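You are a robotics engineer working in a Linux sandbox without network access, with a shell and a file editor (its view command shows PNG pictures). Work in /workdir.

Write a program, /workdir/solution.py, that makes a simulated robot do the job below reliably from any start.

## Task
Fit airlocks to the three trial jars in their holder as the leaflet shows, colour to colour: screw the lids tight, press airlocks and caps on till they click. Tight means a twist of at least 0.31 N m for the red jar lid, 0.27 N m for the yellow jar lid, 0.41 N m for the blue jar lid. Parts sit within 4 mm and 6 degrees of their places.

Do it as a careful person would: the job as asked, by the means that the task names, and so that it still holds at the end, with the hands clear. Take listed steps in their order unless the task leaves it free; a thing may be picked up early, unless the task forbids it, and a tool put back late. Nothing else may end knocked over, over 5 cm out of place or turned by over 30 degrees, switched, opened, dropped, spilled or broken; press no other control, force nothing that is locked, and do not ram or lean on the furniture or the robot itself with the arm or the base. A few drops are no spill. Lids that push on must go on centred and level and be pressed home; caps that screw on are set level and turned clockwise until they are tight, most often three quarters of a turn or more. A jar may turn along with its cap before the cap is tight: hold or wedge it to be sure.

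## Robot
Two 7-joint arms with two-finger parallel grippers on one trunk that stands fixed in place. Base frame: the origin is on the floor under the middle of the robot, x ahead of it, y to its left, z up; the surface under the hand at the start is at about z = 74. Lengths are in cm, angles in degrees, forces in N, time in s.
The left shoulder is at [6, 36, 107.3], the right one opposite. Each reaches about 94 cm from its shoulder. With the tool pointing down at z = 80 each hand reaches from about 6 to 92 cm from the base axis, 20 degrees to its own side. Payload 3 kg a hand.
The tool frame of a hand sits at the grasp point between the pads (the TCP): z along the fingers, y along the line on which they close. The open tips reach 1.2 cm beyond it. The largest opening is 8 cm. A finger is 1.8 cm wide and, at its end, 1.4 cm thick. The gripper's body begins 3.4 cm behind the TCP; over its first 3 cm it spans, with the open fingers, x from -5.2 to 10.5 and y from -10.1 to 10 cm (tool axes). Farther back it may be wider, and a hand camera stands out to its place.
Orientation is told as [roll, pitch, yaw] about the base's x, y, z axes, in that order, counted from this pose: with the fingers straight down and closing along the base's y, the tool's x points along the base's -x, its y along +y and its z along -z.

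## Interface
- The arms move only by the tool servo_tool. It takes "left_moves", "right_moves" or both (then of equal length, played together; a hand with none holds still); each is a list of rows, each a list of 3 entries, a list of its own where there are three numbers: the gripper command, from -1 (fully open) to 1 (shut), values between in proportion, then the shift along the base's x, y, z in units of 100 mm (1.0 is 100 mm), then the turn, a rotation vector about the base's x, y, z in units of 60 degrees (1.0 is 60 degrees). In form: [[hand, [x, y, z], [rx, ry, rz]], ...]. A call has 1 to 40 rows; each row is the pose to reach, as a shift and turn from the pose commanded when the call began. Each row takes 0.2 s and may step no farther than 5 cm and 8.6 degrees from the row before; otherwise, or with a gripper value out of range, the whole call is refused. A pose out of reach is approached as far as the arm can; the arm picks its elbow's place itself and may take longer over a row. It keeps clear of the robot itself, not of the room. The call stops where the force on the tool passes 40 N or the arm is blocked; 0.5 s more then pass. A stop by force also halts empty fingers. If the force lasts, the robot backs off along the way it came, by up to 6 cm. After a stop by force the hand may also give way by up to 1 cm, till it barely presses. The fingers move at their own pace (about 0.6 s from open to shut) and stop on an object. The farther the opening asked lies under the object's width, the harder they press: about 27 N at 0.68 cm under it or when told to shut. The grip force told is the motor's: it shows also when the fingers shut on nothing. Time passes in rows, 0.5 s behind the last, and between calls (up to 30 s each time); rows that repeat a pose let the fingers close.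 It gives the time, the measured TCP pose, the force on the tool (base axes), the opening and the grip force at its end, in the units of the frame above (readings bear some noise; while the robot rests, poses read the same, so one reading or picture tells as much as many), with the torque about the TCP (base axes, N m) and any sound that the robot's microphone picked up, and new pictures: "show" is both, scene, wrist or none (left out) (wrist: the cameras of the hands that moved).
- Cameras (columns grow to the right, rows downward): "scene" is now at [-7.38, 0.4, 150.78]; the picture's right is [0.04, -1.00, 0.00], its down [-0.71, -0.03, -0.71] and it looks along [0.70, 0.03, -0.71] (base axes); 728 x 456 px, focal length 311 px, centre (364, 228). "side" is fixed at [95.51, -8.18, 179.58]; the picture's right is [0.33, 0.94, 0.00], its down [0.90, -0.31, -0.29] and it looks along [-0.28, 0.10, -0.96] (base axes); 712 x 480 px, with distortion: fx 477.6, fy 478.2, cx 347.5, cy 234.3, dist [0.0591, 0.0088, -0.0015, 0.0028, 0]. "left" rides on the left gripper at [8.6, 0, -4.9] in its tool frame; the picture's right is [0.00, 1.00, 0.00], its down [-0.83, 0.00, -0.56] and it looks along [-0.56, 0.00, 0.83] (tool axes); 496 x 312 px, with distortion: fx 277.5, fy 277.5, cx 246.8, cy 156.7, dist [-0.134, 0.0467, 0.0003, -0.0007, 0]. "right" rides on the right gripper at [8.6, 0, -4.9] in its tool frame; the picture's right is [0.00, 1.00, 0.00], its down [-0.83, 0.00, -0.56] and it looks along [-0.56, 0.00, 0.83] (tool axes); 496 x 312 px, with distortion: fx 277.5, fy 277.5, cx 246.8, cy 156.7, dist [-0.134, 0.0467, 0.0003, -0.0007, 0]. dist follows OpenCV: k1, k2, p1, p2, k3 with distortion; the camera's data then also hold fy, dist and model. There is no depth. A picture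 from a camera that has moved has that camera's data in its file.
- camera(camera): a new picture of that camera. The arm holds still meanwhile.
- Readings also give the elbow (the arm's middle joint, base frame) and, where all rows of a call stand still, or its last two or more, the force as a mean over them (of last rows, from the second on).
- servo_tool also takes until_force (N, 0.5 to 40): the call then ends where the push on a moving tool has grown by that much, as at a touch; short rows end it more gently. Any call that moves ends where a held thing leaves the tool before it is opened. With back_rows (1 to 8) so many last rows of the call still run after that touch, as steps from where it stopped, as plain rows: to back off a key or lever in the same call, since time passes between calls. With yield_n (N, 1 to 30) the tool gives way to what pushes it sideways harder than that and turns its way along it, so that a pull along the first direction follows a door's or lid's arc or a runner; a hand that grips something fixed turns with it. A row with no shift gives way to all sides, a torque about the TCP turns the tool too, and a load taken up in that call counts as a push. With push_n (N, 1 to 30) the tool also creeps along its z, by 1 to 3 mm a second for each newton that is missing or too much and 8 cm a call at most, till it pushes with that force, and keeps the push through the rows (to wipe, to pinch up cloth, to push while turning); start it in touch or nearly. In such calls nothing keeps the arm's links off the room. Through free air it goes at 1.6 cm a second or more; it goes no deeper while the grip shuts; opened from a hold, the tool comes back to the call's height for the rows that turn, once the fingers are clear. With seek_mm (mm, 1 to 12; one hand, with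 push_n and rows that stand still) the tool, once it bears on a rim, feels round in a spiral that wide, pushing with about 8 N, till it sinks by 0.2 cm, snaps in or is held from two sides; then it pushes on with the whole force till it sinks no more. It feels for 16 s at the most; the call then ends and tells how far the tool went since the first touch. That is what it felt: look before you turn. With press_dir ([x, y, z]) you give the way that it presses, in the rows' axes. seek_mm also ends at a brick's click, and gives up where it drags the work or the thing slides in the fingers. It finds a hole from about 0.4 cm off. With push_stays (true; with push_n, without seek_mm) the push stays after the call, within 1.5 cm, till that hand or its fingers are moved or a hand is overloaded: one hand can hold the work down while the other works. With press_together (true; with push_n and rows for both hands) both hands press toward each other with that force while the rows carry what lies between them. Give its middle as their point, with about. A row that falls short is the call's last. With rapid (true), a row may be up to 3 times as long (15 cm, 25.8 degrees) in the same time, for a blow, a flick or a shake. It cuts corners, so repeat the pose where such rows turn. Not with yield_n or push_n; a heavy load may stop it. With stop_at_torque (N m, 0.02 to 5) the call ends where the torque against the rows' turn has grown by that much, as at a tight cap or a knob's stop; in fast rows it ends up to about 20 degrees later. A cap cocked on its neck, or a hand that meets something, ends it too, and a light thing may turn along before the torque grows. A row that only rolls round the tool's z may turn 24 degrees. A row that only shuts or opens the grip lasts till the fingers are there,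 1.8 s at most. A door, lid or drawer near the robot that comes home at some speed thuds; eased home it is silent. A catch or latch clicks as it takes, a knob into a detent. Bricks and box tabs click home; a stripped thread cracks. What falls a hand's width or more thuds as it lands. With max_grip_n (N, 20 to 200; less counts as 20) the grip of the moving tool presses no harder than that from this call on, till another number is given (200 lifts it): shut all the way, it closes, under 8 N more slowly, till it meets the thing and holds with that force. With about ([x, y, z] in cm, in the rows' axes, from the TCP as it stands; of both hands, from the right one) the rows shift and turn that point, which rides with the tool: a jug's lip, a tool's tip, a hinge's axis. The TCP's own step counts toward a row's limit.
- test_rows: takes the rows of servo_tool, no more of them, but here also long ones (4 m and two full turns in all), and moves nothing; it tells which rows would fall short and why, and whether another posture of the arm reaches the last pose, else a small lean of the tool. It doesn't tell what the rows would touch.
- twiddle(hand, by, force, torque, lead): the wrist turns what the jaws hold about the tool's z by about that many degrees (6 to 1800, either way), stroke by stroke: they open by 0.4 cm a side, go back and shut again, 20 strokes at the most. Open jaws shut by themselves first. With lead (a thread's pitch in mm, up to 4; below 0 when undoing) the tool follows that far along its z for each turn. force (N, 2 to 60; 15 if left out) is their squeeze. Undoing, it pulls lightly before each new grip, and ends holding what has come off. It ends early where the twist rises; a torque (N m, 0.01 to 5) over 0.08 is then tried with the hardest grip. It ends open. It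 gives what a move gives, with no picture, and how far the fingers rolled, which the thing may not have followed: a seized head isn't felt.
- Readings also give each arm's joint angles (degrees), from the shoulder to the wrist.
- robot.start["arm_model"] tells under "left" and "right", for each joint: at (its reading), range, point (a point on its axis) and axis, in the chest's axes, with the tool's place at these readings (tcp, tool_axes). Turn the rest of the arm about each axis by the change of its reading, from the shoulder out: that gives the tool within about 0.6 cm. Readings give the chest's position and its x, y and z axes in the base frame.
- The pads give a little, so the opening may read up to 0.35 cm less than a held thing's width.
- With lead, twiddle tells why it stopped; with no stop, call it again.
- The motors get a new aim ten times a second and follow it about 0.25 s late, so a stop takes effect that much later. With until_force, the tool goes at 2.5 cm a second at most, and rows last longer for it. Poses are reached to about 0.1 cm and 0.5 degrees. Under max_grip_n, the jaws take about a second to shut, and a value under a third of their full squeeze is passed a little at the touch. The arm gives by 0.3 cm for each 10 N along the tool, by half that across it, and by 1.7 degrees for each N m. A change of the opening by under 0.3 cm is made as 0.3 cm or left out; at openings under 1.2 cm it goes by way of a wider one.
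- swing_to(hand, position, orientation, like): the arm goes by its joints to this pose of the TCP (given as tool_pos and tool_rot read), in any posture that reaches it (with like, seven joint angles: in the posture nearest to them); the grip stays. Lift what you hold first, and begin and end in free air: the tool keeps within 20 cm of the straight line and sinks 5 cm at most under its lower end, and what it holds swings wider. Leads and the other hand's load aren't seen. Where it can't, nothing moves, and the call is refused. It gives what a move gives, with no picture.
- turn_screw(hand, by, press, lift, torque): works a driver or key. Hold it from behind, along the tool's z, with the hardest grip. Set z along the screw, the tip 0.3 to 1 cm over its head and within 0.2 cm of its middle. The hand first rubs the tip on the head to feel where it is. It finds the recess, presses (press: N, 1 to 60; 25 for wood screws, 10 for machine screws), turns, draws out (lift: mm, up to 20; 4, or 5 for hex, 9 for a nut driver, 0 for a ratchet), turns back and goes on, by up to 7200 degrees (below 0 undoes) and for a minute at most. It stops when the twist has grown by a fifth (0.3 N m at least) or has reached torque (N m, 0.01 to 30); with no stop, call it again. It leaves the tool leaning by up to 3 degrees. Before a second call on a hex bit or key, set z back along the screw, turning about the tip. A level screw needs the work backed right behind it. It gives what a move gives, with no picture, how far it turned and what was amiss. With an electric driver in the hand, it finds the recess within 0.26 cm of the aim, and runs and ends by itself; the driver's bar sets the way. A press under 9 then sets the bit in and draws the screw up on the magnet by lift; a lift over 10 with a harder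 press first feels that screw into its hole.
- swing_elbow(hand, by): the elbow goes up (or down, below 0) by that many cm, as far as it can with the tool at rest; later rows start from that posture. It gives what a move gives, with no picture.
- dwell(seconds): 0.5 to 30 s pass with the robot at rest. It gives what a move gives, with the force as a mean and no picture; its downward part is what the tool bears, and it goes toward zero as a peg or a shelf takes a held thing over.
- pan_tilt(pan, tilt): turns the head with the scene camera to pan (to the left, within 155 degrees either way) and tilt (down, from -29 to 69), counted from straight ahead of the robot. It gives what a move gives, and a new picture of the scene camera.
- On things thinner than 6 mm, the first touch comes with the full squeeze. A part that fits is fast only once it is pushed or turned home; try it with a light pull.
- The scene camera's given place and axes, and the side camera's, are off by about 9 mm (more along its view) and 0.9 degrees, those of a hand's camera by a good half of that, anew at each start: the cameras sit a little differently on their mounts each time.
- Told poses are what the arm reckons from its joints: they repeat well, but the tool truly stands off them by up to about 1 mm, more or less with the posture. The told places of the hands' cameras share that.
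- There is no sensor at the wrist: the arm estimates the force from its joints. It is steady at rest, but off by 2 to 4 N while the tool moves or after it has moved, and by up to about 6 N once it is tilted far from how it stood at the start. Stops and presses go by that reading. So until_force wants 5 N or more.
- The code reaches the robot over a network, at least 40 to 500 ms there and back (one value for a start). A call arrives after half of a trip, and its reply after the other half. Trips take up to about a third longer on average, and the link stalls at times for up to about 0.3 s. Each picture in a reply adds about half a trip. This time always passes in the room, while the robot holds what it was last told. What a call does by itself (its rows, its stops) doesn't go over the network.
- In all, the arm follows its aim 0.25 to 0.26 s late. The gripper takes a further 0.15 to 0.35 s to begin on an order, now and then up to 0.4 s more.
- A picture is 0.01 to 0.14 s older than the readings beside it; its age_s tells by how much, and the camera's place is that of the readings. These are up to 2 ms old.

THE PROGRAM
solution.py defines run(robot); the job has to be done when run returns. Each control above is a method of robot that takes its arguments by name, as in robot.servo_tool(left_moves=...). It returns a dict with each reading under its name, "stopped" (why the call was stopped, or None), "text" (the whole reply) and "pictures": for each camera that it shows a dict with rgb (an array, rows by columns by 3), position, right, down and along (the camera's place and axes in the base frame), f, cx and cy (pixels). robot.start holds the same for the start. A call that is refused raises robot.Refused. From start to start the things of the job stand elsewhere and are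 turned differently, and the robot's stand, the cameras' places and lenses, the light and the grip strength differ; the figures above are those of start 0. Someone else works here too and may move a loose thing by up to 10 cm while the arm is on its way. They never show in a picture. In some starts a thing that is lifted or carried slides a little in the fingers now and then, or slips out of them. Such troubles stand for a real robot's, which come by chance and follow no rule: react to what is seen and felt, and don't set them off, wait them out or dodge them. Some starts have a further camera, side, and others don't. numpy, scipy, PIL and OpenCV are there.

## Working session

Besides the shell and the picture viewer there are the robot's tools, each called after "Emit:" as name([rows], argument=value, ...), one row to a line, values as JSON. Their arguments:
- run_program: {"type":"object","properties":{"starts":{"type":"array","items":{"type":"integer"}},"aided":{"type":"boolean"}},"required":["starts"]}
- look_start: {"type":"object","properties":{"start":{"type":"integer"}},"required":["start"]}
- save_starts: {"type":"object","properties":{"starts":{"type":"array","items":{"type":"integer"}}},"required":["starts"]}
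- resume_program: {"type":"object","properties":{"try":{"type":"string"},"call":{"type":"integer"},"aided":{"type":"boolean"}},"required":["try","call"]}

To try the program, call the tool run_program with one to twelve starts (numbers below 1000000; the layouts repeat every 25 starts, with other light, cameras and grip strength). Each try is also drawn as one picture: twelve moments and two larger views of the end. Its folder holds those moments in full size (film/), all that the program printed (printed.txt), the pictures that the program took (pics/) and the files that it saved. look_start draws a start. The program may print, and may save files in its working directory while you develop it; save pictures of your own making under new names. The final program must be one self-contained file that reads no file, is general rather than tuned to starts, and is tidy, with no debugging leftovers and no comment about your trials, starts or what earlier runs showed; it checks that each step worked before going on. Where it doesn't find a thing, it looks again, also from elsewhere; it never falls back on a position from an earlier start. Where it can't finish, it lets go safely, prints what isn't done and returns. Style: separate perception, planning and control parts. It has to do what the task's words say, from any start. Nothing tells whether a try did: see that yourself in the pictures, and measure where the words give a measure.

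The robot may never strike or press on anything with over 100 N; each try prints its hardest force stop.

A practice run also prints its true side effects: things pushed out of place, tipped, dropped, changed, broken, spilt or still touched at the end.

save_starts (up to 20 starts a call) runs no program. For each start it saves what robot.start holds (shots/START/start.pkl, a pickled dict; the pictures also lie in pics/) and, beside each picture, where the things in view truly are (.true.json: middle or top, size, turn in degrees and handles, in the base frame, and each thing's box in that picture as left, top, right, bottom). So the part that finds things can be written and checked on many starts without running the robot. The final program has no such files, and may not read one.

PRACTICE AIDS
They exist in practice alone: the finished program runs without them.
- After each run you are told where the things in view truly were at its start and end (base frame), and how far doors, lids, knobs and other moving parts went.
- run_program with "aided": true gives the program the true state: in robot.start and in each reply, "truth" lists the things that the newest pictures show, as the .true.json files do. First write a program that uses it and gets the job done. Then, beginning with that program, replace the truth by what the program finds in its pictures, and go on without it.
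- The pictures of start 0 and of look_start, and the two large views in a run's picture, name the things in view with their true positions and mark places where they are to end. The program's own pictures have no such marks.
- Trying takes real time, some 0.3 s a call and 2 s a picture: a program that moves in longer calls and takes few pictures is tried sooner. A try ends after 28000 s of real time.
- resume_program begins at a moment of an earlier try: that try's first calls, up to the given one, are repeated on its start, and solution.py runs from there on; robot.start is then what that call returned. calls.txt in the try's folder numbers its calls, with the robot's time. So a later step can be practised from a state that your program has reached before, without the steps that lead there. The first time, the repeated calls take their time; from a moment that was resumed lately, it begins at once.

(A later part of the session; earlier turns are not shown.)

```bash
cd /workdir && cat src/3_fit.py src/4_see.py
```

```text
# ======================================================================== perception: fitting shapes

@dataclass
class Match:
    """A thing's outline in one view, and where the picture's edges lie from it."""
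    point: np.ndarray
    normal: np.ndarray
    offset: np.ndarray
    weight: np.ndarray
    pixel: np.ndarray  # cm to a pixel


def match_edges(thing, view, reach):
    _, point, normal, tone = thing.shape.outline(thing.centre, thing.rot[None], view.position)
    shown = view.shows(point)
    if shown.sum() < 6:
        return None
    point, normal, tone = point[shown], normal[shown], tone[shown]
    pixel = view.depth(point) / view.focal[0]
    span = int(np.clip(2 * reach / pixel.mean(), 4, 120))
    steps = np.arange(-span - 4, span + 5) / 2
    start = view.project(point)
    at = start[:, None] + (view.project(point + normal * pixel[:, None]) - start)[:, None] * steps[:, None]
    rgb, inside = view.sample(view.smooth, at), np.zeros(at.shape[:2])
    inside[tone == "any"] = -0.1 * steps
    for name in set(tone) - {"any"}:
        inside[tone == name] = view.sample(view.tones[name], at[tone == name])
    change = np.linalg.norm(rgb[:, 5:-3] - rgb[:, 3:-5], axis=2)
    gate = np.clip(inside[:, :-8] - inside[:, 8:], 0, 1) * view.sample(view.clear, at[:, 4:-4])
    rows, steps = np.arange(len(point)), steps[4:-4]
    best = np.argmax((change * np.sqrt(gate) * np.exp(-2 * (steps / span) ** 2))[:, 1:-1], 1) + 1
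    for _ in range(2):
        best = np.clip(best + np.argmax([change[rows, best + k] for k in (-1, 0, 1)], 0) - 1, 1, len(steps) - 2)
    before, peak, after = (change[rows, best + k] for k in (-1, 0, 1))
    shift = np.clip(0.25 * (after - before) / np.maximum(2 * peak - before - after, 1e-6), -0.5, 0.5)
    weight = ramp(gate[rows, best], 0.04, 0.25) * ramp(peak, 0.008, 0.03)
    return Match(point, normal, (steps[best] + shift) * pixel, weight, pixel)


def belief(shift=5.0, tilt=30.0, axes=np.eye(3)):
    """How firmly a pose is held, from its doubt along and about the given axes."""
    firm = 1 / np.r_[np.broadcast_to(shift, 3), np.radians(np.broadcast_to(tilt, 3))]
    return firm[:, None] * np.kron(np.eye(2), axes.T)


def fit(items, reaches, cameras=()):
    """Moves things, and cameras on their mounts, till the outlines lie on the pictures' edges.

    Each item is (thing, the views of it, the belief in its present pose).
    """
    things = [thing for thing, _, _ in items]
    starts = [(thing.centre, thing.rot) for thing in things]
    size = 6 * (len(things) + len(cameras))
    slot = {id(item): slice(6 * k, 6 * k + 6) for k, item in enumerate([*things, *cameras])}
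    for reach in reaches:
        held, drift = np.zeros((size, size)), np.zeros(size)
        for (thing, _, firm), (centre, rot) in zip(items, starts):
            at = slot[id(thing)]
            held[at, at] = firm
            drift[at] = np.r_[thing.centre - centre, Rot.from_matrix(thing.rot @ rot.T).as_rotvec()]
        for camera in cameras:
            at = slot[id(camera)]
            held[at, at], drift[at] = belief(0.5, 0.5), camera.offset
        rows, offsets, weights, scales = [], [], [], []
        for thing, view in ((thing, view) for thing, views, _ in items for view in views):
            edges = match_edges(thing, view, reach)
            if edges is None:
                continue
            row = np.zeros((len(edges.point), size))
            row[:, slot[id(thing)]] = np.c_[edges.normal, np.cross(edges.point - thing.centre, edges.normal)]
            if id(view.camera) in slot:
                lever = np.cross(edges.point - view.position, edges.normal)
                row[:, slot[id(view.camera)]] = -np.c_[edges.normal @ view.axes, lever @ view.axes]
            doubt = 0.03 + 0.6 * edges.pixel
            rows.append(row)
            offsets.append(edges.offset)
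            weights.append(edges.weight * min(1, 30 / len(row)) / doubt ** 2)
            scales.append(np.maximum(doubt, reach / 4))
        if not rows:
            return
        rows, offsets, weights, scales = map(np.concatenate, (rows, offsets, weights, scales))
        step = np.zeros(size)
        for loose in (4, 2, 1, 1):
            robust = weights / (1 + ((offsets - rows @ step) / (loose * scales)) ** 2) ** 2
            step = np.linalg.solve((rows.T * robust) @ rows + held.T @ held,
                                   rows.T @ (robust * offsets) - held.T @ held @ drift)
        for thing in things:
            move = step[slot[id(thing)]]
            thing.centre, thing.rot = thing.centre + move[:3], Rot.from_rotvec(move[3:]).as_matrix() @ thing.rot
        for camera in cameras:
            camera.offset = camera.offset + step[slot[id(camera)]]


def rate(thing, views):
    """The share of a thing's outline that lies on edges, in the views that show it best."""
    shares, counts = [], []
    for view in views:
        edges = match_edges(thing, view, 0.25)
        if edges is not None:
            near = np.exp(-0.5 * (edges.offset / (0.07 + 0.6 * edges.pixel)) ** 2)
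            shares.append(np.mean(edges.weight * near))
            counts.append(len(near))
    if not shares:
        return 0.0
    weight = np.array(counts) * (0.2 + np.array(shares))
    return float(np.average(shares, weights=weight) * weight.sum() / (weight.sum() + 3))


def vote(views, tone, points, window=0.0):
    """How much the surroundings of the points have a tone, over the views that show them; and their number."""
    total, count = np.zeros(len(points)), np.zeros(len(points))
    for view in views:
        pixels = view.project(points)
        shown = view.sample(view.clear, pixels) > 0.5
        if shown.any():
            size = int(window * view.focal[0] / np.median(view.depth(points[shown]))) | 1
            total += shown * view.sample(cv2.blur(view.tones[tone] & view.clear, (size, size)), pixels)
            count += shown
    return total / (count + 0.3), count


def peaks(points, values, least, apart, count):
    """The points with the highest values, no two of them close together."""
    found, values = [], values.copy()
    while len(found) < count and len(values) and values.max() > least:
        found.append(points[values.argmax()])
        values[np.linalg.norm(points - found[-1], axis=1) < apart] = -np.inf
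    return found


def contrast(shape, rots, centres, views, gap):
    """For each centre and rotation, how much more of its tone lies just inside the outline than outside."""
    middle = centres.mean(0)
    total, count = np.zeros((len(centres), len(rots))), np.full(len(rots), 8.0)
    for view in views:
        which, point, normal, tone = shape.outline(middle, rots, view.position)
        shown = view.shows(point)
        shifts = np.float32(view.project(centres) - view.project(middle))[:, None]
        count += np.bincount(which[shown], minlength=len(rots))
        for name in set(tone[shown]):
            use = shown & (tone == name)
            image = view.smooth if name == "any" else view.tones[name]
            inside, outside = (view.sample(image, shifts + np.float32(view.project(point[use] + side * normal[use])))
                               for side in (-gap, gap))
            gain = 0.5 * ramp(np.abs(inside - outside).sum(-1), 0.03, 0.2) if name == "any" else inside - outside
            present, first = np.unique(which[use], return_index=True)
            total[:, present] += np.add.reduceat(gain, first, axis=1)
    return total / count


# ======================================================================== perception: finding things

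LEVEL = dict(shift=(5, 5, 0.002), tilt=(0.01, 0.01, 20))
LIKELY, SURE = 0.33, 0.58  # ratings
SEED_HEIGHTS = {CAP: (0.8, 1.8), LID: (1.2, 2.2), JAR: (2.8, 3.8), AIRLOCK: (1.6, 2.6, 3.4), FLOAT: (1.0, 1.8, 2.6)}


def upright_rots(low, high, step):
    return turn(UP, np.arange(low, high + 1e-6, step))


def best_pose(shape, rots, centres, views, gap):
    scores = contrast(shape, rots, centres, views, gap)
    k, m = np.unravel_index(scores.argmax(), scores.shape)
    return Thing(shape, centres[k], rots[m], scores[k, m])


def find_fixture(views, tone, size, height, area, rots, window):
    """A box that stands on the table with its middle at a height, somewhere in an area."""
    shape, coarse = block(tone, size), block(tone, size, min(max(size) / 12, 2.0))
    points = np.c_[area, np.full(len(area), height)]
    around = grid(np.arange(-5, 5.1), np.arange(-5, 5.1), [0])
    found = []
    for seed in peaks(points, vote(views, tone, points, window)[0], 0.25, 7, 6):
        thing = best_pose(coarse, rots, seed + around, views, 1.0)
        thing.shape = shape
        fit([(thing, views, belief(**LEVEL))], (3, 2, 1, 0.5, 0.3))
        thing.rating = rate(thing, views)
        found.append(thing)
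    return max(found, key=lambda thing: thing.rating, default=None)


def measure_cast(camera, views, holder):
    """Sets a camera's colour cast from the grey mat round the holder."""
    points = holder.world(grid([-8.0, 7.5], np.arange(-14, 15, 1.0), [-HOLDER_SIZE[2] / 2]))
    samples = []
    for view in views:
        columns, rows = np.int32(view.project(points[view.shows(points)])).T
        samples.append(np.stack(view.chroma()[:2], -1)[rows, columns])
        vars(view).pop("tones", None)
    camera.cast = camera.cast + np.clip(np.median(np.concatenate(samples), 0), -0.25, 0.25)


def calibrate(holder, views):
    """Finds the holder's exact pose and how the hands' cameras sit, from the holder and the fingers."""
    cameras = list({id(view.camera): view.camera for view in views}.values())
    for camera in cameras:
        measure_cast(camera, [view for view in views if view.camera is camera], holder)
    fit([(holder, views, belief(**LEVEL))], (4, 2))
    close = [view.from_tool() for view in views]
    for view in close:
        view.clear = np.full_like(view.rgb[..., 0], 255)
    shape = holder_shape()
    holder.shape = shape[shape.point[:, 2] > HOLDER_SIZE[2] / 2 - 0.01]
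    pads = Thing(pad_shape(views[0].opening), np.zeros(3), np.eye(3))
    fit([(holder, views, belief(**LEVEL))], (1.5, 1, 0.6, 0.4), cameras)
    fit([(holder, views, belief(**LEVEL)), (pads, close, belief(1e-4, 1e-3))], (0.35, 0.25, 0.2), cameras)
    for view in views:
        vars(view).pop("clear", None)
    holder.rating = rate(holder, views)




def find_mat(views, holder):
    """The dark mat that the holder stands on."""
    steps = np.arange(-50, 50, 0.5)
    points = holder.centre + grid(steps, steps, [-HOLDER_SIZE[2] / 2])
    dark = np.uint8(vote(views, "mat", points)[0] > 0.35).reshape(len(steps), -1).T
    dark = cv2.morphologyEx(cv2.morphologyEx(dark, cv2.MORPH_CLOSE, np.ones((7, 7))), cv2.MORPH_OPEN, np.ones((5, 5)))
    patches = cv2.findContours(dark, cv2.RETR_EXTERNAL, cv2.CHAIN_APPROX_SIMPLE)[0]
    if not patches:
        return None
    middle, (width, length), angle = cv2.minAreaRect(max(patches, key=cv2.contourArea))
    centre = np.r_[holder.centre[:2] + np.array(middle) / 2 + steps[0], TABLE + MAT_SIZE[2] / 2]
    mat = Thing(block("mat", MAT_SIZE), centre, turn(UP, angle + 90 * (width > length)))
    fit([(mat, views, belief(**LEVEL))], (4, 2, 1, 0.5, 0.3))
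    mat.rating = rate(mat, views)
    return mat


@dataclass
class Bench:
    """What is known of the workplace."""
    holder: Thing
    mat: Thing
    rack: Thing
    leaflet: Thing
    clutter: np.ndarray = None
    parts: list = field(default_factory=list)

    def floors(self, point, doubt=0.0):
        """The heights of what a thing near a point may lie on."""
        inside = np.min(MAT_SIZE[:2] / 2 - np.abs(self.mat.local(point)[:2]))
        return [TABLE] * int(inside < doubt) + [TABLE + MAT_SIZE[2]] * int(inside >= -doubt)

    def free(self, points, parts):
        """Which points lie in no fixture and none of the parts, and not behind the leaflet."""
        sheet = self.leaflet.local(points)
        free = (sheet[:, 0] < -1) | (np.abs(sheet[:, 1]) > LEAFLET_SIZE[1] / 2 + 0.3)
        free &= np.any(np.abs(self.holder.local(points)) > HOLDER_SIZE / 2 + UP, 1)
        for part in parts:
            free &= part.distance(points) > 0.6
        return free


def find_fixtures(views, holder):
    """The bench, or None if one of its fixtures isn't made out."""
    area = holder.centre + grid(np.arange(-25, 45), np.arange(-50, 50), [0])
    area = area[np.any(np.abs(holder.local(area)) > HOLDER_SIZE / 2 + 3, 1), :2]
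    rack = find_fixture(views, "wood", RACK_SIZE, TABLE + 2.2, area, upright_rots(-90, 90, 10), 2.5)
    leaning = upright_rots(-45, 45, 5) @ turn(Y, LEAFLET_LEAN)
    leaflet = find_fixture(views, "white", LEAFLET_SIZE, TABLE + 13.05, area, leaning, 15)
    fixtures = find_mat(views, holder), rack, leaflet
    return Bench(holder, *fixtures) if all(thing and thing.rating > 0.3 for thing in fixtures) else None


def nearest_views(views, point, count=8):
    showing = [view for view in views if view.shows(point[None])[0]]
    return sorted(showing, key=lambda view: np.linalg.norm(view.position - point))[:count]


def rests(kind, bench, point):
    """The ways to rest flat near a point: (rotations, height of the middle)."""
    ways = []
    for floor in bench.floors(point, 1.5):
        ways.append((np.eye(3)[None], floor + kind.half))
        if kind.half > kind.widest:
            ways.append((upright_rots(0, 350, 10) @ turn(Y, 90), floor + kind.widest))
    if kind is AIRLOCK:
        ways[0] = np.eye(3)[None], TABLE + 5.3  # it stands only with its stem in the rack
    return [(rots, z) for rots, z in ways if kind is JAR or abs(z + kind.anchor * rots[0, 2, 2] - point[2]) < 2.2]


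def guess_poses(kind, colour, seed, bench, views):
    """Likely poses of a part whose colour lies at the seed, each with the belief in it."""
    shape, guesses = kind.shape(colour, 0.7).moved(-kind.anchor * UP), []
    for rots, z in rests(kind, bench, seed):
        centres = grid(*(seed[:2, None] + np.linspace(-1, 1, 9) * (2.4 if kind is JAR else 1.2)), [z + kind.anchor * rots[0, 2, 2]])
        guesses.append((best_pose(shape, rots, centres, views, 0.3), belief((1, 1, 0.01), (0.05, 0.05, 20))))
    axes = directions(240, -0.45) if kind is AIRLOCK else directions(80, 0)
    rots, centres = np.array([frame_along(axis) for axis in axes]), seed + grid(*[[-0.6, 0, 0.6]] * 3)
    lowest = centres[:, 2:] - kind.anchor * axes[:, 2] - kind.reach_down(axes[:, 2])
    floors = bench.floors(seed, kind.half + 2)
    scores = contrast(shape, rots, centres, views, 0.3) - 0.15 * np.abs(lowest - np.clip(lowest, floors[0], floors[-1]))
    for axis in peaks(axes, scores.max(0), -1, 0.6, 3 if kind is AIRLOCK else 1):
        k = np.argmax(axes @ axis)
        guesses.append((Thing(shape, centres[scores[:, k].argmax()], rots[k]), belief(1, 15)))
    guesses = [(Part.at(kind, colour, pose.centre - kind.anchor * pose.rot[:, 2], pose.rot[:, 2]), firm)
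               for pose, firm in guesses]
    return guesses + [(part.flipped(), firm) for part, firm in guesses if kind is JAR and part.axis[2] < 0.5]


def explain(kind, colour, seed, bench, views):
    """Poses that might explain the pictures at a seed. Those that float or sink are rated down."""
    views = nearest_views(views, seed)
    for part, firm in guess_poses(kind, colour, seed, bench, views):
        fit([(part, views, firm)], (0.8, 0.5, 0.35, 0.25))
        lowest = part.centre[2] - kind.reach_down(part.axis[2])
        gap = min(abs(lowest - floor) for floor in bench.floors(part.centre, kind.half + 1))
        part.rating = rate(part, views) - (0 if firm[2, 2] > 10 else 0.03 + min(0.15 * gap, 0.12))
        yield part


def candidates(bench, views, kind, colour, count, area):
    """Poses for parts of one sort, from the patches of their colour that no known part accounts for."""
    points = np.concatenate([np.c_[area, np.full(len(area), TABLE + z)] for z in SEED_HEIGHTS[kind]])
    points = points[bench.free(points, bench.parts)]
    known = [part.hull(0.3) for part in bench.parts if part.colour == colour]
    rest = [view.without(known) for view in views]
    inner, shown = vote(rest, colour, points, kind.patch)
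    patch = (inner - vote(rest, colour, points, 2.2 * kind.patch)[0]) * (shown >= 2)
    found = []
    for seed in peaks(points, patch, 0.03, 2.5, 3 * count + 3):
        sure = [part for part in found if part.rating > SURE]
        if len(peaks(np.array([part.centre for part in sure]), np.ones(len(sure)), 0, 2, count)) == count:
            break
        if bench.free(seed[None], sure)[0]:
            found += explain(kind, colour, seed, bench, rest)
    return found


def find_parts(bench, views, wanted, area):
    """Adds the wanted (kind, colour)s that lie in an area to the bench; gives those still missing."""
    missing = list(wanted)
    for kind in SEED_HEIGHTS:
        colours = [colour for sort, colour in wanted if sort is kind]
        pool = [part for colour in dict.fromkeys(colours)
                for part in candidates(bench, views, kind, colour, colours.count(colour), area)]
        for part in sorted(pool, key=lambda part: -part.rating):
            apart = all(other.distance(part.along(kind.half / 4)) > 0.3 for other in bench.parts)
            if (kind, part.colour) in missing and part.rating > LIKELY and apart:
                bench.parts.append(part)
                missing.remove((kind, part.colour))
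    return missing
```

```bash
cd /workdir && cat src/5_room.py src/6_plan.py
```

```text
# ======================================================================== planning: the arms and the room

LINK_RADIUS = 5.8


class Kinematics:
    """Forward and inverse kinematics of one arm, for many poses at once."""

    def __init__(self, start, side):
        model = start["arm_model"][side]
        chest = np.array(start["chest position"], float)
        axes = np.array(start["chest axes"], float).T
        self.zero = np.radians(model["at"])
        self.low, self.high = np.radians(model["range"]).T
        self.points = np.array(model["point"]) @ axes.T + chest
        self.axes = unit(np.array(model["axis"]) @ axes.T)
        self.tcp = axes @ model["tcp"] + chest
        self.tool = orthonormal(axes @ np.array(model["tool_axes"]).T)
        self.cross = [np.cross(np.eye(3), a) for a in self.axes]
        self.bulge = 1 if side == "right" else -1

    def forward(self, q):
        """TCP, tool axes, and each joint's point and axis for joint angles q (n x 7)."""
        change = np.atleast_2d(q) - self.zero
        rot = np.tile(np.eye(3), (len(change), 1, 1))
        shift = np.zeros((len(change), 3))
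        points, axes = [], []
        for k, (point, axis, cross) in enumerate(zip(self.points, self.axes, self.cross)):
            points.append(rot @ point + shift)
            axes.append(rot @ axis)
            angle = change[:, k, None, None]
            rot = rot @ (np.eye(3) + np.sin(angle) * cross + (1 - np.cos(angle)) * (cross @ cross))
            shift = points[-1] - rot @ point
        return rot @ self.tcp + shift, rot @ self.tool, np.stack(points, 1), np.stack(axes, 1)

    def links(self, q):
        """The middles of balls of LINK_RADIUS that fill the wrist and the forearm."""
        tcp, tool, points, axes = self.forward(q)
        wrist, bulge, forearm = points[:, 5], 7 * self.bulge * axes[:, 5], -axes[:, 4]
        forearm = forearm * np.sign(np.sum(forearm * (points[:, 3] - wrist), 1, keepdims=True))
        head = tcp - 22 * tool[..., 2]
        return np.stack([head, (head + wrist) / 2, wrist, wrist + bulge, wrist + bulge + 7 * forearm,
                         wrist + bulge / 2 + 14 * forearm, wrist + 21 * forearm, wrist + 28 * forearm], 1)

    def margin(self, q):
        """Degrees left to the nearest joint stop."""
        return np.degrees(np.minimum(q - self.low, self.high - q).min(-1))

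    def strain(self, q):
        """How awkward a posture is: joints near their stops, the elbow swung far out."""
        room = np.degrees(np.minimum(q - self.low, self.high - q))
        return (np.clip(1 - room / 35, 0, None) ** 2).sum(-1) + 0.12 * q[..., 2] ** 2

    def track(self, q, pos, rot, steps=30, relax=True):
        """Joint angles near q that reach the poses, and whether they do."""
        q = np.array(q, float)
        for step in range(steps + 1):
            tcp, tool, points, axes = self.forward(q)
            error = np.c_[(pos - tcp) / 30, Rot.from_matrix(rot @ tool.transpose(0, 2, 1)).as_rotvec()]
            if step == steps:
                break
            jac = np.concatenate([np.cross(axes, tcp[:, None] - points) / 30, axes], 2)
            inverse = jac @ np.linalg.inv(jac.transpose(0, 2, 1) @ jac + 2e-3 * np.eye(6))
            move = (inverse @ error[..., None])[..., 0]
            if relax and step < steps - 5:
                zone = np.radians(35)
                ease = np.clip(1 - (q - self.low) / zone, 0, None) - np.clip(1 - (self.high - q) / zone, 0, None)
                ease[:, 2] -= 0.08 * q[:, 2]
                move += 0.6 * (ease - (inverse @ (jac.transpose(0, 2, 1) @ ease[..., None]))[..., 0])
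            move *= np.minimum(1, 0.5 / (np.abs(move).max(1, keepdims=True) + 1e-9))
            q = np.clip(q + move, self.low + 0.02, self.high - 0.02)
        return q, (np.linalg.norm(error[:, :3], axis=1) < 0.005) & (np.linalg.norm(error[:, 3:], axis=1) < 0.01)

    def solve(self, pos, rot):
        """The easiest posture for each pose, and its strain (infinite where out of reach)."""
        pos, rot = np.reshape(pos, (-1, 3)), np.reshape(rot, (-1, 3, 3))
        seeds = np.radians([[20, 30, 0, 95, 0, 55, roll] for roll in (-160, -45, 70)])
        n = len(pos)
        q, reached = self.track(np.repeat(seeds, n, 0), np.tile(pos, (3, 1)), np.tile(rot, (3, 1, 1)))
        strain = np.where(reached, self.strain(q), np.inf).reshape(3, n)
        best = strain.argmin(0)
        return q.reshape(3, n, 7)[best, np.arange(n)], strain[best, np.arange(n)]


def surface(boxes, step):
    """Points on the outside of some boxes."""
    clouds = []
    for low, high in boxes:
        cloud = grid(*(np.linspace(a, b, int(np.ceil((b - a) / step)) + 1) for a, b in zip(low, high)))
        clouds.append(cloud[np.any(np.isclose(cloud, low) | np.isclose(cloud, high), 1)])
    return np.concatenate(clouds)


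PALM_POINTS, FINGER_POINTS = surface(PALM, 1.8), surface(FINGER, 0.75)


def finger_points(openings):
    one = FINGER_POINTS + np.multiply.outer(openings, Y)[..., None, :] / 2
    return np.concatenate([one, one * [1, -1, 1]], -2)


def placed(points, positions, rots):
    """The points of a tool, at each of its poses."""
    return points @ rots.transpose(0, 2, 1) + positions[:, None]


def box_distance(thing, size, points):
    out = np.abs(thing.local(points)) - size / 2
    return np.linalg.norm(np.maximum(out, 0), axis=-1) + np.minimum(out.max(-1), 0)


class Room:
    """What the hands have to keep clear of: the bench's fixtures and the given parts."""

    def __init__(self, bench, parts):
        self.bench, self.clutter = bench, cKDTree(bench.clutter)
        self.solids = [(part.hull(), part.distance) for part in parts]
        for thing, size in ((bench.holder, HOLDER_SIZE), (bench.rack, RACK_SIZE)):
            self.solids.append((thing.world(corners(-size / 2, size / 2)), partial(box_distance, thing, size)))

    def height(self, points):
        return np.minimum(points[..., 2] - TABLE, box_distance(self.bench.mat, MAT_SIZE, points))

    def leaflet_distance(self, points):
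        """The leaflet counts as solid from its face back to the wall."""
        leaflet = self.bench.leaflet
        local, ahead = leaflet.local(points), (points - leaflet.centre) @ unit(leaflet.rot[:, 0] * [1, 1, 0])
        sheet = np.maximum(-local[..., 0], np.abs(local[..., 1]) - LEAFLET_SIZE[1] / 2)
        top = leaflet.world(LEAFLET_SIZE * UP / 2)[2]
        return np.minimum(np.maximum(sheet, points[..., 2] - top) - LEAFLET_SIZE[0], WALL_BEHIND_LEAFLET - ahead)

    def distance(self, points, most):
        """From each set of points to the nearest thing that stands on the table, up to a limit."""
        near = np.minimum(self.leaflet_distance(points), most)
        low, high = points.min((0, 1)), points.max((0, 1))
        for hull, distance in self.solids:
            first, last = hull.min(0) - most, hull.max(0) + most
            if np.all((first < high) & (last > low)):
                close = np.all((points > first) & (points < last), -1)
                near[close] = np.minimum(near[close], distance(points[close]))
        return near.min(-1)

    def cloth_distance(self, points, most):
        return np.minimum(self.clutter.query(points[:, ::4], distance_upper_bound=most)[0].min(-1), most)

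    def hand_room(self, positions, rots, openings, most=1.5):
        """How much room the hand has at each pose; below 0 it touches something."""
        fingers, palm = (placed(points, positions, rots) for points in (finger_points(openings), PALM_POINTS))
        room = np.where(self.height(fingers).min(-1) < 0.1, -np.inf, self.height(palm).min(-1) - 0.25)
        rest = room > 0
        if rest.any():
            near = np.minimum(self.distance(fingers[rest], most), self.distance(palm[rest], most + 0.3) - 0.3)
            room[rest] = np.minimum(room[rest], near)
        return room

    def link_room(self, kinematics, q, most=3.0):
        balls = kinematics.links(q)
        return np.minimum(self.distance(balls, most + LINK_RADIUS), self.height(balls).min(-1)) - LINK_RADIUS


# ======================================================================== planning: grasps

@dataclass(eq=False)
class Grasp:
    """The tool's pose in the frame of a part."""
    offset: np.ndarray
    rot: np.ndarray
    width: float
    cost: float = 0.0


def across(kind, height, slant, side=-1, short=0.0, cost=0.0):
    """Jaws across a part, the tool slanted from its axis, the camera toward its top (1) or its foot (-1)."""
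    z = -turn(Y, slant) @ UP
    return Grasp(height * UP + short * X, np.column_stack([np.cross(side * Y, z), side * Y, z]), 2 * kind.widest, cost)


def lengthwise(height, short, width, skew, lean, side, cost):
    """Jaws on the two ends of a part, turned from its axis by the skew and leaning about their closing line."""
    axes = turn(X, skew) @ turn(UP, lean) @ np.column_stack([np.cross(side * UP, -X), side * UP, -X])
    return Grasp(height * UP + short * X, axes, width, cost)


def clear_of(kind, grasps):
    body = Part.at(kind, "white", np.zeros(3), UP)
    return [grasp for grasp in grasps if body.distance(PALM_POINTS @ grasp.rot.T + grasp.offset).min() > 0.3]


def slants(most, step):
    return [(slant, side) for slant in np.arange(0, most + 1, step) for side in (-1, 1) if slant or side < 0]


@cache
def fitting_grasps(kind):
    """The ways to hold a part from which it can be fitted; the hand's camera has to see what matters."""
    if kind is JAR:
        found = [across(kind, t, slant, side, 0, slant / 200 + 0.15 * (side > 0) + abs(t - 2.3) / 5)
                 for t in (2.3, 2.8) for slant, side in slants(90, 15)]
    elif kind is AIRLOCK:
        found = [across(kind, t, slant, side, short, abs(slant - 30) / 100 + abs(t - 2.4) / 10 + short / 3)
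                 for t in (2.4, 1.0) for slant, side in slants(70, 10) for short in (0, 0.6) if side < 0]
    elif kind is FLOAT:
        found = [across(kind, t, slant, side, short, slant / 200 + 0.1 * (side > 0) + abs(t - 1.7) / 5 + short / 4)
                 for t in (1.7, 1.2) for slant, side in slants(90, 10) for short in (0, 0.4, 0.7) if slant or not short]
    else:
        found = [across(kind, 1.4 - kind.half, 0)]
    return clear_of(kind, found)


@cache
def moving_grasps(kind):
    """The ways to hold a part that do for getting it out of a tight place."""
    if kind in (LID, CAP):
        return [across(kind, 1.4 - kind.half + slant / 100, slant, side, short, slant / 60 + short / 2)
                for slant, side in slants(40, 10) for short in (0, 0.4)]
    heights = {JAR: (2.3, 0, -2.3, -4.2), AIRLOCK: (3.3, 1.5, -0.8), FLOAT: (1.5, 0.8, 0, -0.8, -1.5)}[kind]
    found = [across(kind, t, slant, side, short, abs(t) / kind.half / 3 + short / 3)
             for t in heights for slant, side in slants(150, 10) for short in (0.3, 0.7)]
    leans = list(product(range(-50, 51, 10), (-1, 1)))
    if kind is AIRLOCK:
        found += [lengthwise(0.85, 1.8, 6.1, skew, 0, side, 1.0) for skew in (-8, 0, 8) for side in (-1, 1)]
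        found += [lengthwise(1.1, 0.5, 6.5, skew, lean, side, 0.8) for skew in (-30, 30) for lean, side in leans]
    if kind is FLOAT:
        found += [lengthwise(0, short, 3.3 + abs(skew) / 35, skew, 0, side, 0.3 + abs(skew) / 40)
                  for short in (0.35, 0.75) for skew in (-20, 0, 20) for side in (-1, 1)]
    return clear_of(kind, found)


@dataclass
class Stance:
    """A pose of the tool at a part, the way back from it, and the arm and the posture that reach it."""
    grasp: Grasp
    position: np.ndarray
    rot: np.ndarray
    back: np.ndarray
    cost: float
    opening: float = 0.0
    side: str = None
    joints: np.ndarray = None


def stack(stances, *names):
    return (np.array([getattr(stance, name) for stance in stances]) for name in names)


def with_room(room, stances):
    """Those stances that the open hand can come down to, each with its opening and the cost of tight room."""
    positions, rots, backs = stack(stances, "position", "rot", "back")
    widths = np.array([stance.grasp.width for stance in stances])
    openings, worth = widths.copy(), np.full(len(stances), -np.inf)
    for gap, loss in ((0.35, 0.45), (0.8, 0.0)):
        opening = np.minimum(widths + 2 * gap, 8.0)
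        free = np.where(np.isfinite(worth) | (gap < 0.5), np.inf, 0)
        for share, lift in ((0, 0), (0.5, 0), (1, 0), (1, 4), (1, 9)):
            k = np.nonzero(free > 0.03)[0]
            if len(k):
                at = positions[k] + share * backs[k] + lift * UP
                free[k] = np.minimum(free[k], room.hand_room(at, rots[k], opening[k]))
        better = (free > 0.03) & (free - loss > worth)
        openings[better], worth[better] = opening[better], free[better] - loss
    k = np.nonzero(np.isfinite(worth))[0]
    cloth = room.cloth_distance(placed(np.r_[PALM_POINTS, finger_points(widths[0])], positions[k], rots[k]), 2.5)
    costs = 0.4 * (1.5 - worth[k]) ** 2 + 0.4 * (2.5 - cloth) ** 2
    return [replace(stances[j], opening=openings[j], cost=stances[j].cost + cost) for j, cost in zip(k, costs)]


def within_reach(side, kinematics, room, stances):
    """Those stances that an arm reaches, each with its posture and the cost of its strain."""
    positions, rots, backs = stack(stances, "position", "rot", "back")
    joints, strain = kinematics.solve(positions, rots)
    before, reached = kinematics.track(joints, positions + backs, rots, 10, False)
    links = np.minimum(room.link_room(kinematics, joints), room.link_room(kinematics, before))
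    margin = np.minimum(kinematics.margin(joints), kinematics.margin(before))
    costs = np.where(reached & (links > 0.5) & (margin > 4), strain + 0.1 * (3 - links), np.inf)
    return [replace(stance, side=side, joints=q, cost=stance.cost + cost)
            for stance, q, cost in zip(stances, joints, costs) if np.isfinite(cost)]


def best_stance(arms, room, stances, further=lambda stance: 0.0):
    """The cheapest stance that one of the arms can take, counting the cost of what follows from it."""
    stances, best = sorted(stances, key=lambda stance: stance.cost), None
    for first in range(0, len(stances), 250):
        if best and stances[first].cost + 0.2 > best.cost:
            break
        roomy = [stance for stance in with_room(room, stances[first:first + 250]) if not best or stance.cost < best.cost]
        reached = [stance for arm in arms.items() for stance in within_reach(*arm, room, roomy)] if roomy else []
        for stance in sorted(reached, key=lambda stance: stance.cost):
            if best and stance.cost + 0.05 > best.cost:
                break
            stance.cost += further(stance)
            if stance.cost < (best.cost if best else np.inf):
                best = stance
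    return best


def spun(part, step):
    """The part's axes rolled about its axis, from where x is as steep as it can be."""
    lead = UP if abs(part.axis[2]) < 0.999 else X
    x = unit(lead - part.axis * (part.axis @ lead))
    return np.column_stack([x, np.cross(part.axis, x), part.axis]) @ turn(UP, np.arange(0, 360, step))


def from_above(part, grasps, step=7.5):
    """The stances at a part that rests on the bench. Jaws that close level are preferred."""
    frames, found = spun(part, step), []
    for grasp in grasps:
        positions, rots = part.centre + frames @ grasp.offset, frames @ grasp.rot
        lowest = placed(corners(*PALM[0]), positions, rots)[..., 2].min(1)
        for k in np.nonzero((rots[:, 2, 2] < -0.45) & (lowest > TABLE + 0.25))[0]:
            found.append(Stance(grasp, positions[k], rots[k], -4.5 * rots[k, :, 2], grasp.cost + 3 * rots[k, 2, 1] ** 2))
    return found


def at_goal(goal, grasp):
    """The stances that hold a part at its goal. A float is let go as deep in its cup as the fingers allow."""
    frames, rise = spun(goal, 15), 0.0
    positions, rots = goal.centre + frames @ grasp.offset, frames @ grasp.rot
    if goal.kind is FLOAT:
        rim = goal.centre[2] - SEATS[FLOAT] + SEATS[AIRLOCK] + AIRLOCK.half
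        rise = max(0.0, rim + 0.35 - placed(finger_points(grasp.width), positions, rots)[..., 2].min())
    return [Stance(grasp, position + rise * UP, rot, 4.5 * UP, 0.3 * rise)
            for position, rot in zip(positions, rots) if rise < 3.7]


def plan_fitting(arms, room, part, goal):
    """The best stance to take a part from which it can go straight to its goal."""
    @cache
    def cost_at_goal(grasp, side):
        stance = best_stance({side: arms[side]}, room, at_goal(goal, grasp))
        return stance.cost if stance else np.inf

    stances = from_above(part, fitting_grasps(part.kind))
    return best_stance(arms, room, stances, lambda stance: cost_at_goal(stance.grasp, stance.side))


def plan_moving(arms, room, part):
    return best_stance(arms, room, from_above(part, moving_grasps(part.kind)))
```

```bash
cd /workdir && ls; cat devlib.py; echo -----; cat lib0.py; echo -----; cat t5.py; echo ----; cat t6.py; echo ----; cat tr.py
```

```text
cal0.py
cal_s0.pkl
cam0.py
devlib.py
ex1.py
kin.py
kt.py
lib0.py
mont.py
pics
prof.py
runs
shots
solution.py
src
start0
t1.py
t2.py
t3.py
t4.py
t5.py
t6.py
t7.py
tr.py
v
import glob,pickle,sys,os
src=''.join(open(f).read() for f in sorted(glob.glob('/workdir/src/*.py')))
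open('/tmp/all.py','w').write(src)
exec(compile(src,'/tmp/all.py','exec'))
np.set_printoptions(suppress=True,linewidth=200,precision=2)
from mont import mont
def truths(L):
    T={}
    for l in L:
        for t in l['o'].get('truth',[]):
            n=t['name']
            if 'float' in n:
                n=next((k for k in T if 'float' in k and np.linalg.norm(np.subtract(T[k]['centre'],t['centre']))<1.5),n+str(len(T)))
            T[n]=t
    return T
-----
import numpy as np, cv2, pickle
np.set_printoptions(suppress=True,linewidth=200)
from scipy.spatial.transform import Rotation as Rot
R0=np.diag([-1.,1.,-1.])
def rotm(rpy): return Rot.from_euler('xyz',rpy,degrees=True).as_matrix()@R0
def rpy(R): return Rot.from_matrix(R@R0).as_euler('xyz',degrees=True)
class Arm:
    def __init__(s,robot,side):
        s.r=robot; s.side=side; s.g=-1; s.upd(robot.start); s.cp=s.p.copy(); s.cR=s.R.copy()
    def upd(s,o):
        s.o=o; k=s.side+'_'
        s.p=np.array(o[k+'tool_pos'],float); s.R=rotm(o[k+'tool_rot']); s.w=o[k+'grip_width']; s.f=np.array(o[k+'wrist_force']); s.q=o[k+'joint angles']; s.m=np.array(o[k+'moment'])
    def rows(s,p,R,g,step=4.5,ang=8,hold=0):
        d=np.array(p,float)-s.cp; rv=Rot.from_matrix(R@s.cR.T).as_rotvec(degrees=True)
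        n=int(max(1,np.ceil(np.linalg.norm(d)/step),np.ceil(np.linalg.norm(rv)/ang)))
        return [[g,list(d*t/10),list(rv*t/60)] for t in list(np.arange(1,n+1)/n)+[1]*hold]
    def go(s,p=None,R=None,g=None,step=4.5,ang=8,hold=0,**kw):
        if p is None: p=s.cp
        if R is None: R=s.cR
        if g is not None: s.g=g
        rows=s.rows(p,R,s.g,step,ang,hold)
        o=s.r.servo_tool(**{s.side+'_moves':rows},**kw)
        s.upd(o)
        if o['stopped'] or np.linalg.norm(s.p-p)>1.0 or 'push_n' in kw:
            s.cp=s.p.copy(); s.cR=s.R.copy()
        else: s.cp=np.array(p,float); s.cR=R
        s.say(o)
        return o
    def say(s,o):
        s.upd(o)
        if s.verbose:
            ex={k[:30]:str(v)[:s.cut] for k,v in o.items() if not k.startswith(('left','right','chest','head','stopped in')) and k not in('text','truth','pictures','time_s') and v}
            print(s.side[0],o['time_s'],s.p,np.round(rpy(s.R),1),'w',s.w,o[s.side+'_grip_force'],'f',s.f,'m',s.m,ex or '',*[tt(o,n) for n in s.watch])
    def sync(s,o): s.say(o); s.cp=s.p.copy(); s.cR=s.R.copy()
    cut=90; verbose=True; watch=()
    def open(s,w,**kw): return s.go(g=1-w/4,**kw)
def save(name,pic):
    cv2.imwrite(name+'.png',pic['rgb'][:,:,::-1])
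def pose(az,tilt,flip=False):
    "tool leaning so that the fingers point toward azimuth az by tilt; camera behind/below unless flip"
    R=Rot.from_euler('z',az,degrees=True).as_matrix()@rotm([0,-tilt,0])
    return R@np.diag([-1.,-1,1]) if flip else R
def lookpose(target,dist,R):
    al=R@np.array([-0.5622,0,0.827]); return np.array(target)-al*dist-R@np.array([8.6,0,-4.9])
LOG=[]
def keep(o,cam,tag=''):
    LOG.append(dict(cam=cam,tag=tag,pic=o['pictures'][cam],o={k:v for k,v in o.items() if k not in('pictures','text')}))
def dump(): pickle.dump(LOG,open('log.pkl','wb'))

def th(o,n):
    return [t for t in o.get('truth',[]) if t['name']==n]
def tt(o,n):
    return ' '.join(f"| {n.split()[-1]} {t['centre']} y{t['yaw']:.0f} t{t['tilt']}" for t in th(o,n))

def Rz(a): return Rot.from_euler('z',a,degrees=True).as_matrix()
-----
from t2 import *
NAMES={'jar':'%s trial jar','lid':'%s jar lid','airlock':'%s airlock','cap':'%s airlock cap'}
def true_of(T,p):
    if p.kind is FLOAT: return min((t for k,t in T.items() if 'float' in k),key=lambda t:np.linalg.norm(t['centre']-p.centre))
    return T.get(NAMES[p.kind.name]%p.colour)
def desc(T,p):
    t=true_of(T,p); e=p.centre-t['centre'] if t else np.full(3,9)
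    return f' {p.rating:.2f}'+(f'*{np.linalg.norm(e):.2f} t{angle_between(p.axis,UP):.0f}/{t["tilt"]}' if np.linalg.norm(e)<2 else '')
if __name__=='__main__':
  for i in map(int,sys.argv[1:]):
    L,cams,V,T,h=cached(i); t0=time.time(); B=find_fixtures(V,h); print(i)
    area=h.centre[:2]+grid(np.arange(-22,42,.6),np.arange(-60,60,.6))
    W=[(k,c) for k in (CAP,LID,JAR,AIRLOCK) for c in COLOURS]+[(FLOAT,'white')]*3
    miss=find_parts(B,V,W,area)
    for k in SEED_HEIGHTS: print('  ',k.name,*[p.colour[0]+desc(T,p)+' |' for p in B.parts if p.kind is k])
    print('  ',round(time.time()-t0),[(k.name,c) for k,c in miss]); pickle.dump([(p.kind.name,p.colour,p.centre,p.axis) for p in B.parts],open(f'/tmp/parts{i}.pkl','wb'))
----
from devlib import *
from tr import truth
import time
st=pickle.load(open('shots/0/start.pkl','rb')); K={s:Kinematics(st,s) for s in('left','right')}
HC={1:(64,11),10:None,18:None}
def scene(i,sign):
    T=truth(i); h=[t['centre'] for t in T if t['name']=='jar holder']
    if not h:
        c=[t['centre'] for t in T if t['name']=='straining cloth']; h=[np.array(c[0])+[-3,51.1,0]]
    h=np.array([h[0][0],h[0][1],76.8]); I=np.eye(3)
    B=Bench(Thing(None,h,I),Thing(None,h+[5,0,-2.3],I),Thing(None,h+[14,-25,-.6],I),Thing(None,h+[29.75,0,10.25],turn(Y,29.5)),np.concatenate([h+[3,-51,0]+circles([(-2,7),(0,5),(2,3)]),h+[25,57,0]+circles([(-2,9),(0,7),(2,4)])]))
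    for t in T:
        n=t['name']; k=FLOAT if 'float' in n else JAR if 'trial' in n else LID if 'lid' in n else CAP if 'cap' in n else AIRLOCK if n.endswith('airlock') else None
        if not k: continue
        c=np.array(t['centre']); tl=t['tilt']
        if tl==0: ax=UP
        elif 80<=tl<=100: ax=turn(UP,t['yaw']+90*sign)@turn(Y,90 if tl==90 else tl)@UP
        else:
            A=[turn(UP,a)@turn(Y,tl)@UP for a in range(0,360,10)]; R=Room(B,[])
            ax=max(A,key=lambda a:min(R.height(Part.at(k,'red',c,a).hull()[None]).min(),R.distance(Part.at(k,'red',c,a).hull()[None],1)[0]))
        B.parts.append(Part.at(k,n.split()[0],c,ax))
    return B
def tagof(B,p,s,kind):
    d=B.holder.local(p.centre); g=s.grasp if s else None
    return f' | {p.kind.name}({d[0]:.0f},{d[1]:.0f}) {kind}'+(f' {s.side[0]} {s.cost:.1f}'+(f' L{g.width:.1f}' if g.width!=2*p.kind.widest else '') if s else '')
if __name__=='__main__':
  for i in map(int,sys.argv[1:]):
   for sign in (1,-1):
    B=scene(i,sign); B0=scene(i,sign); t0=time.time(); out=''
    for k in (JAR,LID,AIRLOCK,FLOAT,CAP):
        todo=sorted([p for p in B.parts if p.kind is k],key=lambda p:(abs(p.axis[2])>.95,-p.centre[2]))
        while todo:
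            goal=lambda p:Part.at(k,p.colour,B.holder.world(HOLES[p.colour if k is not FLOAT else COLOURS[len(todo)-1]])+SEATS[k]*UP,UP)
            R=lambda p:Room(B,[q for q in B.parts if q is not p]); s=None
            for p in todo:
                if sign<0 and abs(p.axis[2])>.2: s=Stance(None,0,0,0,0); break
                s=plan_fitting(K,R(p),p,goal(p))
                if s: break
            if s and s.cost>2: out+=tagof(B,p,s,'')
            if not s:
                for p in todo:
                    s=plan_moving(K,R(p),p)
                    if s: break
                if s: out+=tagof(B,p,s,'STAGE')
                else:
                    s=plan_moving(K,Room(B,[q for q in B0.parts if np.linalg.norm(q.centre-p.centre)>.01]),p); out+=tagof(B,p,s,'EARLY' if s else 'NONE')
            B.parts[B.parts.index(p)]=goal(p); todo.remove(p)
    print(i,sign,round(time.time()-t0),out,flush=True)
----
import json,os
def truth(i):
    T={}
    for c in ['side','scene','left','right']:
        f=f'shots/{i}/pics/000_{c}.true.json'
        if os.path.exists(f):
            for t in json.load(open(f))['things']:
                T[(t['name'],tuple(t['centre']))]=t
    return [T[k] for k in sorted(T)]
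```

```bash
cd /workdir && cat t2.py; echo ------; cat ex1.py | head -120; ls runs; ls runs/017_start0 runs/013_start0 | head -40
```

```text
from devlib import *
import time
def mkview(l,cams):
    o=l['o']; s=l['cam']; R=Rot.from_euler('xyz',o[s+'_tool_rot'],degrees=True).as_matrix()@TOOL_DOWN
    v=View(l['pic'],cams[s],(np.array(o[s+'_tool_pos']),R),o[s+'_grip_width']); v.side=s; return v
def load(path):
    L=pickle.load(open(path,'rb')); cams={s:Camera() for s in('left','right','scene')}
    return L,cams,[mkview(l,cams) for l in L if l['cam']!='scene'],truths(L)
def overlay(v,things,S=2,col=(0,255,0)):
    im=cv2.resize(v.rgb[:,:,::-1],None,fx=S,fy=S,interpolation=cv2.INTER_CUBIC)
    for t in things:
        _,P,N,_=t.shape.outline(t.centre,t.rot[None],v.position)
        for p in v.project(P[v.shows(P)]): cv2.circle(im,tuple(np.int32(((p+.5)*S-.5)*8)),6,col,-1,cv2.LINE_AA,3)
    return im
def resid(t,V,key,reach=.3):
    acc={}
    for v in V:
        e=match_edges(t,v,reach)
        if e is None: continue
        for p,n,o,w in zip(t.local(e.point),e.normal@t.rot,e.offset,e.weight):
            if w>.5: acc.setdefault(key(p,n),[]).append(o)
    return ' '.join(f'{k}:{np.median(a):.3f}~{np.std(a):.2f}({len(a)})' for k,a in sorted(acc.items()))
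def cached(i):
    f=f'/tmp/cal{i}.pkl'; L,cams,V,T=load(f'runs/013_start{i}/log.pkl')
    c,(p,R)=pickle.load(open(f,'rb'))
    for s in c: cams[s].offset,cams[s].cast=c[s]
    return L,cams,V,T,Thing(holder_shape(),p,R)
def main():
  for i in(0,1,2,3,5,20):
    L,cams,V,T=load(f'runs/013_start{i}/log.pkl'); t=time.time()
    sv=View(L[0]['pic'],cams['scene'])
    h=find_fixture([sv],'wood',HOLDER_SIZE,76.8,grid(np.arange(35,95,1.),np.arange(-45,45,1.)),upright_rots(-90,90,10),8)
    print(i,h.centre-T['jar holder']['centre'],round(h.rating,2),end=' ')
    pads,close=calibrate(h,V)
    print(h.centre-T['jar holder']['centre'],round(h.rating,2),[(c.offset[:3],np.degrees(c.offset[3:])) for c in list(cams.values())[:2]].__repr__().replace('array',''),round(time.time()-t,1))
    print('    ',resid(h,V,lambda p,n:'dot' if abs(p[0])<5 and abs(p[1])<14 else 'x' if abs(p[0])>5.19 else 'y'),resid(pads,close,lambda p,n:'tip' if p[2]>.9 else 'back'))
    pickle.dump(({s:(c.offset,c.cast) for s,c in cams.items()},(h.centre,h.rot)),open(f'/tmp/cal{i}.pkl','wb'))
def crops(V,c,things=(),n=8,half=3.5,S=150,tone=None,src=None):
    out=[]; c=np.array(c,float)
    for v in sorted([v for v in V if v.shows(c[None])[0]],key=lambda v:np.linalg.norm(v.position-c))[:n]:
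        p=v.project(c); k=S/(2*half*v.focal[0]/v.depth(c)); M=np.array([[k,0,S/2-k*p[0]],[0,k,S/2-k*p[1]]])
        im=cv2.warpAffine(v.rgb[:,:,::-1] if tone is None else cv2.cvtColor(v.tones[tone],cv2.COLOR_GRAY2BGR),M,(S,S),flags=cv2.INTER_CUBIC)
        for t in things:
            _,P,N,_=t.shape.outline(t.centre,t.rot[None],v.position)
            for q in v.project(P)@M[:,:2].T+M[:,2]: cv2.circle(im,tuple(np.int32(q*8)),6,(0,255,0),-1,cv2.LINE_AA,3)
        out.append(im)
    return out+[np.zeros((S,S,3),np.uint8)]*(n-len(out))
if __name__=='__main__': main()
------
import time
def unit(v): v=np.asarray(v,float); return v/np.linalg.norm(v,axis=-1,keepdims=True)
def orthonormal(m): u,_,vt=np.linalg.svd(m); return u@vt
def swing(A,k,p,R):
    q,st=k.solve(p,R); o=A.r.swing_to(hand=A.side,position=list(map(float,p)),orientation=list(rpy(R)),like=list(np.degrees(q[0]))); A.sync(o); A.cp=np.array(p,float); A.cR=R; return o
def turn(A,deg,step,**kw):
    n=int(np.ceil(abs(deg)/step)); rows=[[A.g,[0,0,0],[0,0,deg*(i+1)/n/60]] for i in range(n)]
    o=A.r.servo_tool(**{A.side+'_moves':rows},**kw); A.sync(o); return o
def run(robot):
    t0=time.time(); o=robot.start; st={"arm_model": {"left": {"at": [1.42, -0.82, -0.31, 127.69, -0.01, 53.14, 1.15], "range": [[-164.0, 164.0], [-99.0, 99.0], [-164.0, 164.0], [6.0, 174.0], [-164.0, 164.0], [-33.0, 179.0], [-209.0, 119.0]], "point": [[6.0, 36.0, 0.0], [6.0, 36.0, 0.0], [5.55, 36.01, 31.6], [13.79, 35.85, 31.71], [49.46, 35.15, 15.27], [49.46, 35.15, 15.27], [58.25, 34.98, 4.57]], "axis": [[0.0, 0.0, -1.0], [0.0249, 0.9997, 0.0], [0.0143, -0.0004, -0.9999], [0.0195, 0.9998, -0.0001], [-0.7998, 0.0157, 0.6], [0.0196, 0.9998, 0.0], [0.0002, 0.0, 1.0]], "slides": [False, False, False, False, False, False, False], "tcp": [58.25, 34.98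, -5.43], "tool_axes": [[-1.0, -0.0004, 0.0002], [-0.0004, 1.0, 0.0], [-0.0002, 0.0, -1.0]]}, "right": {"at": [21.64, 0.49, 4.07, 125.25, -0.02, 54.27, 25.69], "range": [[-164.0, 164.0], [-99.0, 99.0], [-164.0, 164.0], [6.0, 174.0], [-164.0, 164.0], [-33.0, 179.0], [-209.0, 119.0]], "point": [[6.0, -36.0, 0.0], [6.0, -36.0, 0.0], [6.25, -35.9, 31.6], [13.68, -32.32, 31.53], [46.1, -16.69, 15.8], [46.1, -16.69, 15.8], [54.03, -12.87, 5.1]], "axis": [[0.0, 0.0, 1.0], [-0.3688, 0.9295, 0.0], [0.0079, 0.0031, 1.0], [-0.4339, 0.9009, 0.0006], [0.7312, 0.3526, -0.584], [-0.4342, 0.9008, 0.0003], [-0.0002, 0.0002, -1.0]], "slides": [False, False, False, False, False, False, False], "tcp": [54.03, -12.87, -4.9], "tool_axes": [[-1.0, -0.0007, 0.0002], [-0.0007, 1.0, 0.0002], [-0.0002, 0.0002, -1.0]]}}, "chest position": [-0.0, 0.01, 107.29], "chest axes": [[1.0, 0.0004, 0.0], [-0.0004, 1.0, 0.0], [0.0, 0.0, 1.0]]}
    L=Arm(robot,'left'); R=Arm(robot,'right'); kl=Kinematics(st,'left'); kr=Kinematics(st,'right')
    L.verbose=R.verbose=False
    L.go(g=-1); R.go(g=-0.85); L.go(L.cp+[0,0,8]); R.go(R.cp+[-8,0,3]); swing(L,kl,[55,40,104],pose(0,0)); swing(R,kr,[55,-10,104],pose(0,0))
    R.watch=('red airlock',); R.cut=200
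    def P(tag,o):
        print(tag,o['time_s'],R.p,R.f,R.w,{k:str(v)[:230] for k,v in o.items() if not k.startswith(('left','right','chest','head','stop')) and k not in('text','truth','pictures','time_s') and v},(o['stopped'] or '')[:150],*[tt(o,n) for n in R.watch])
    a=np.array([78,-19,79.3]); R.go(a+[0,0,12],g=-0.4); R.go(a+[0,0,2.6]); R.go(g=1); R.go(a+[0,0,19]); o=R.go([64.8,15.5,97],show='both'); keep(o,'right','held')
    lid=np.array(th(R.o,'red jar lid')[0]['centre']); off=R.p-np.array(th(R.o,'red airlock')[0]['centre'])
    top=lid+[0,0,0.95+3.9]+off
    Rl=pose(-90,65,True); p=lookpose([64.8,15.5,90],20,Rl); print(kl.solve(p,Rl)[1],p)
    for d in([0.5,0,0],[0,-0.75,0]):
        R.go(top+d+[0,0,0.3]); P('seek',R.go(push_n=9,seek_mm=8,hold=2)); R.go(R.p+[0,0,2.5])
    R.go(top+[-0.3,0.2,0.3]); P('seek',R.go(push_n=24,seek_mm=6,hold=2))
    R.go(g=-0.4); R.go(top+[0,0,6])
    al=np.array(th(R.o,'red airlock')[0]['centre']); print(al)
    R.watch=('yellow airlock cap','red airlock'); Rc=pose(90,0)
    c=np.array([62.8,-12.4,75.6]); R.go([62.8,-12.4,100],Rc,g=-0.5); R.go(c+[0,0,4]); R.go(c+[0,0,0.9]); o=R.go(g=1,show='wrist'); keep(o,'right','held'); R.go(c+[0,0,24]); o=R.go(al+[0,0,7],show='wrist'); keep(o,'right','held'); P('cap',o)
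    top=al+[0,0,3.9+0.6+0.9]
    for d in(0.45,0.3,0.2,0.1,0):
        R.go(top+[d,0,0.5]); o=R.go(top+[d,0,-2],until_force=5,step=0.3); o['stopped']=None; P(d,o)
    for f in(8,12,16,20): P(f,R.go(push_n=f,hold=4))
    R.go(g=-0.5); R.go(top+[0,0,4],show='wrist'); R.go(g=1); o=R.go(top+[0,0,-1],until_force=5); o['stopped']=None; P('touch',o); P('press',R.go(push_n=30,hold=6)); R.go(top+[0,0,6],show='wrist')
    print('wall',time.time()-t0); dump()
003_start0
004_start0
005_start0
006_start0
007_start0
008_start0
009_start0
010_start0
011_start0
012_start0
012_start1
012_start2
012_start3
013_start0
013_start1
013_start2
013_start20
013_start3
013_start5
014_start0
015_start0
016_start0
017_start0
runs/013_start0:
calls.txt
film
film.png
log.pkl
pics
printed.txt
solution.py

runs/017_start0:
calls.txt
film
film.png
log.pkl
pics
printed.txt
solution.py
```

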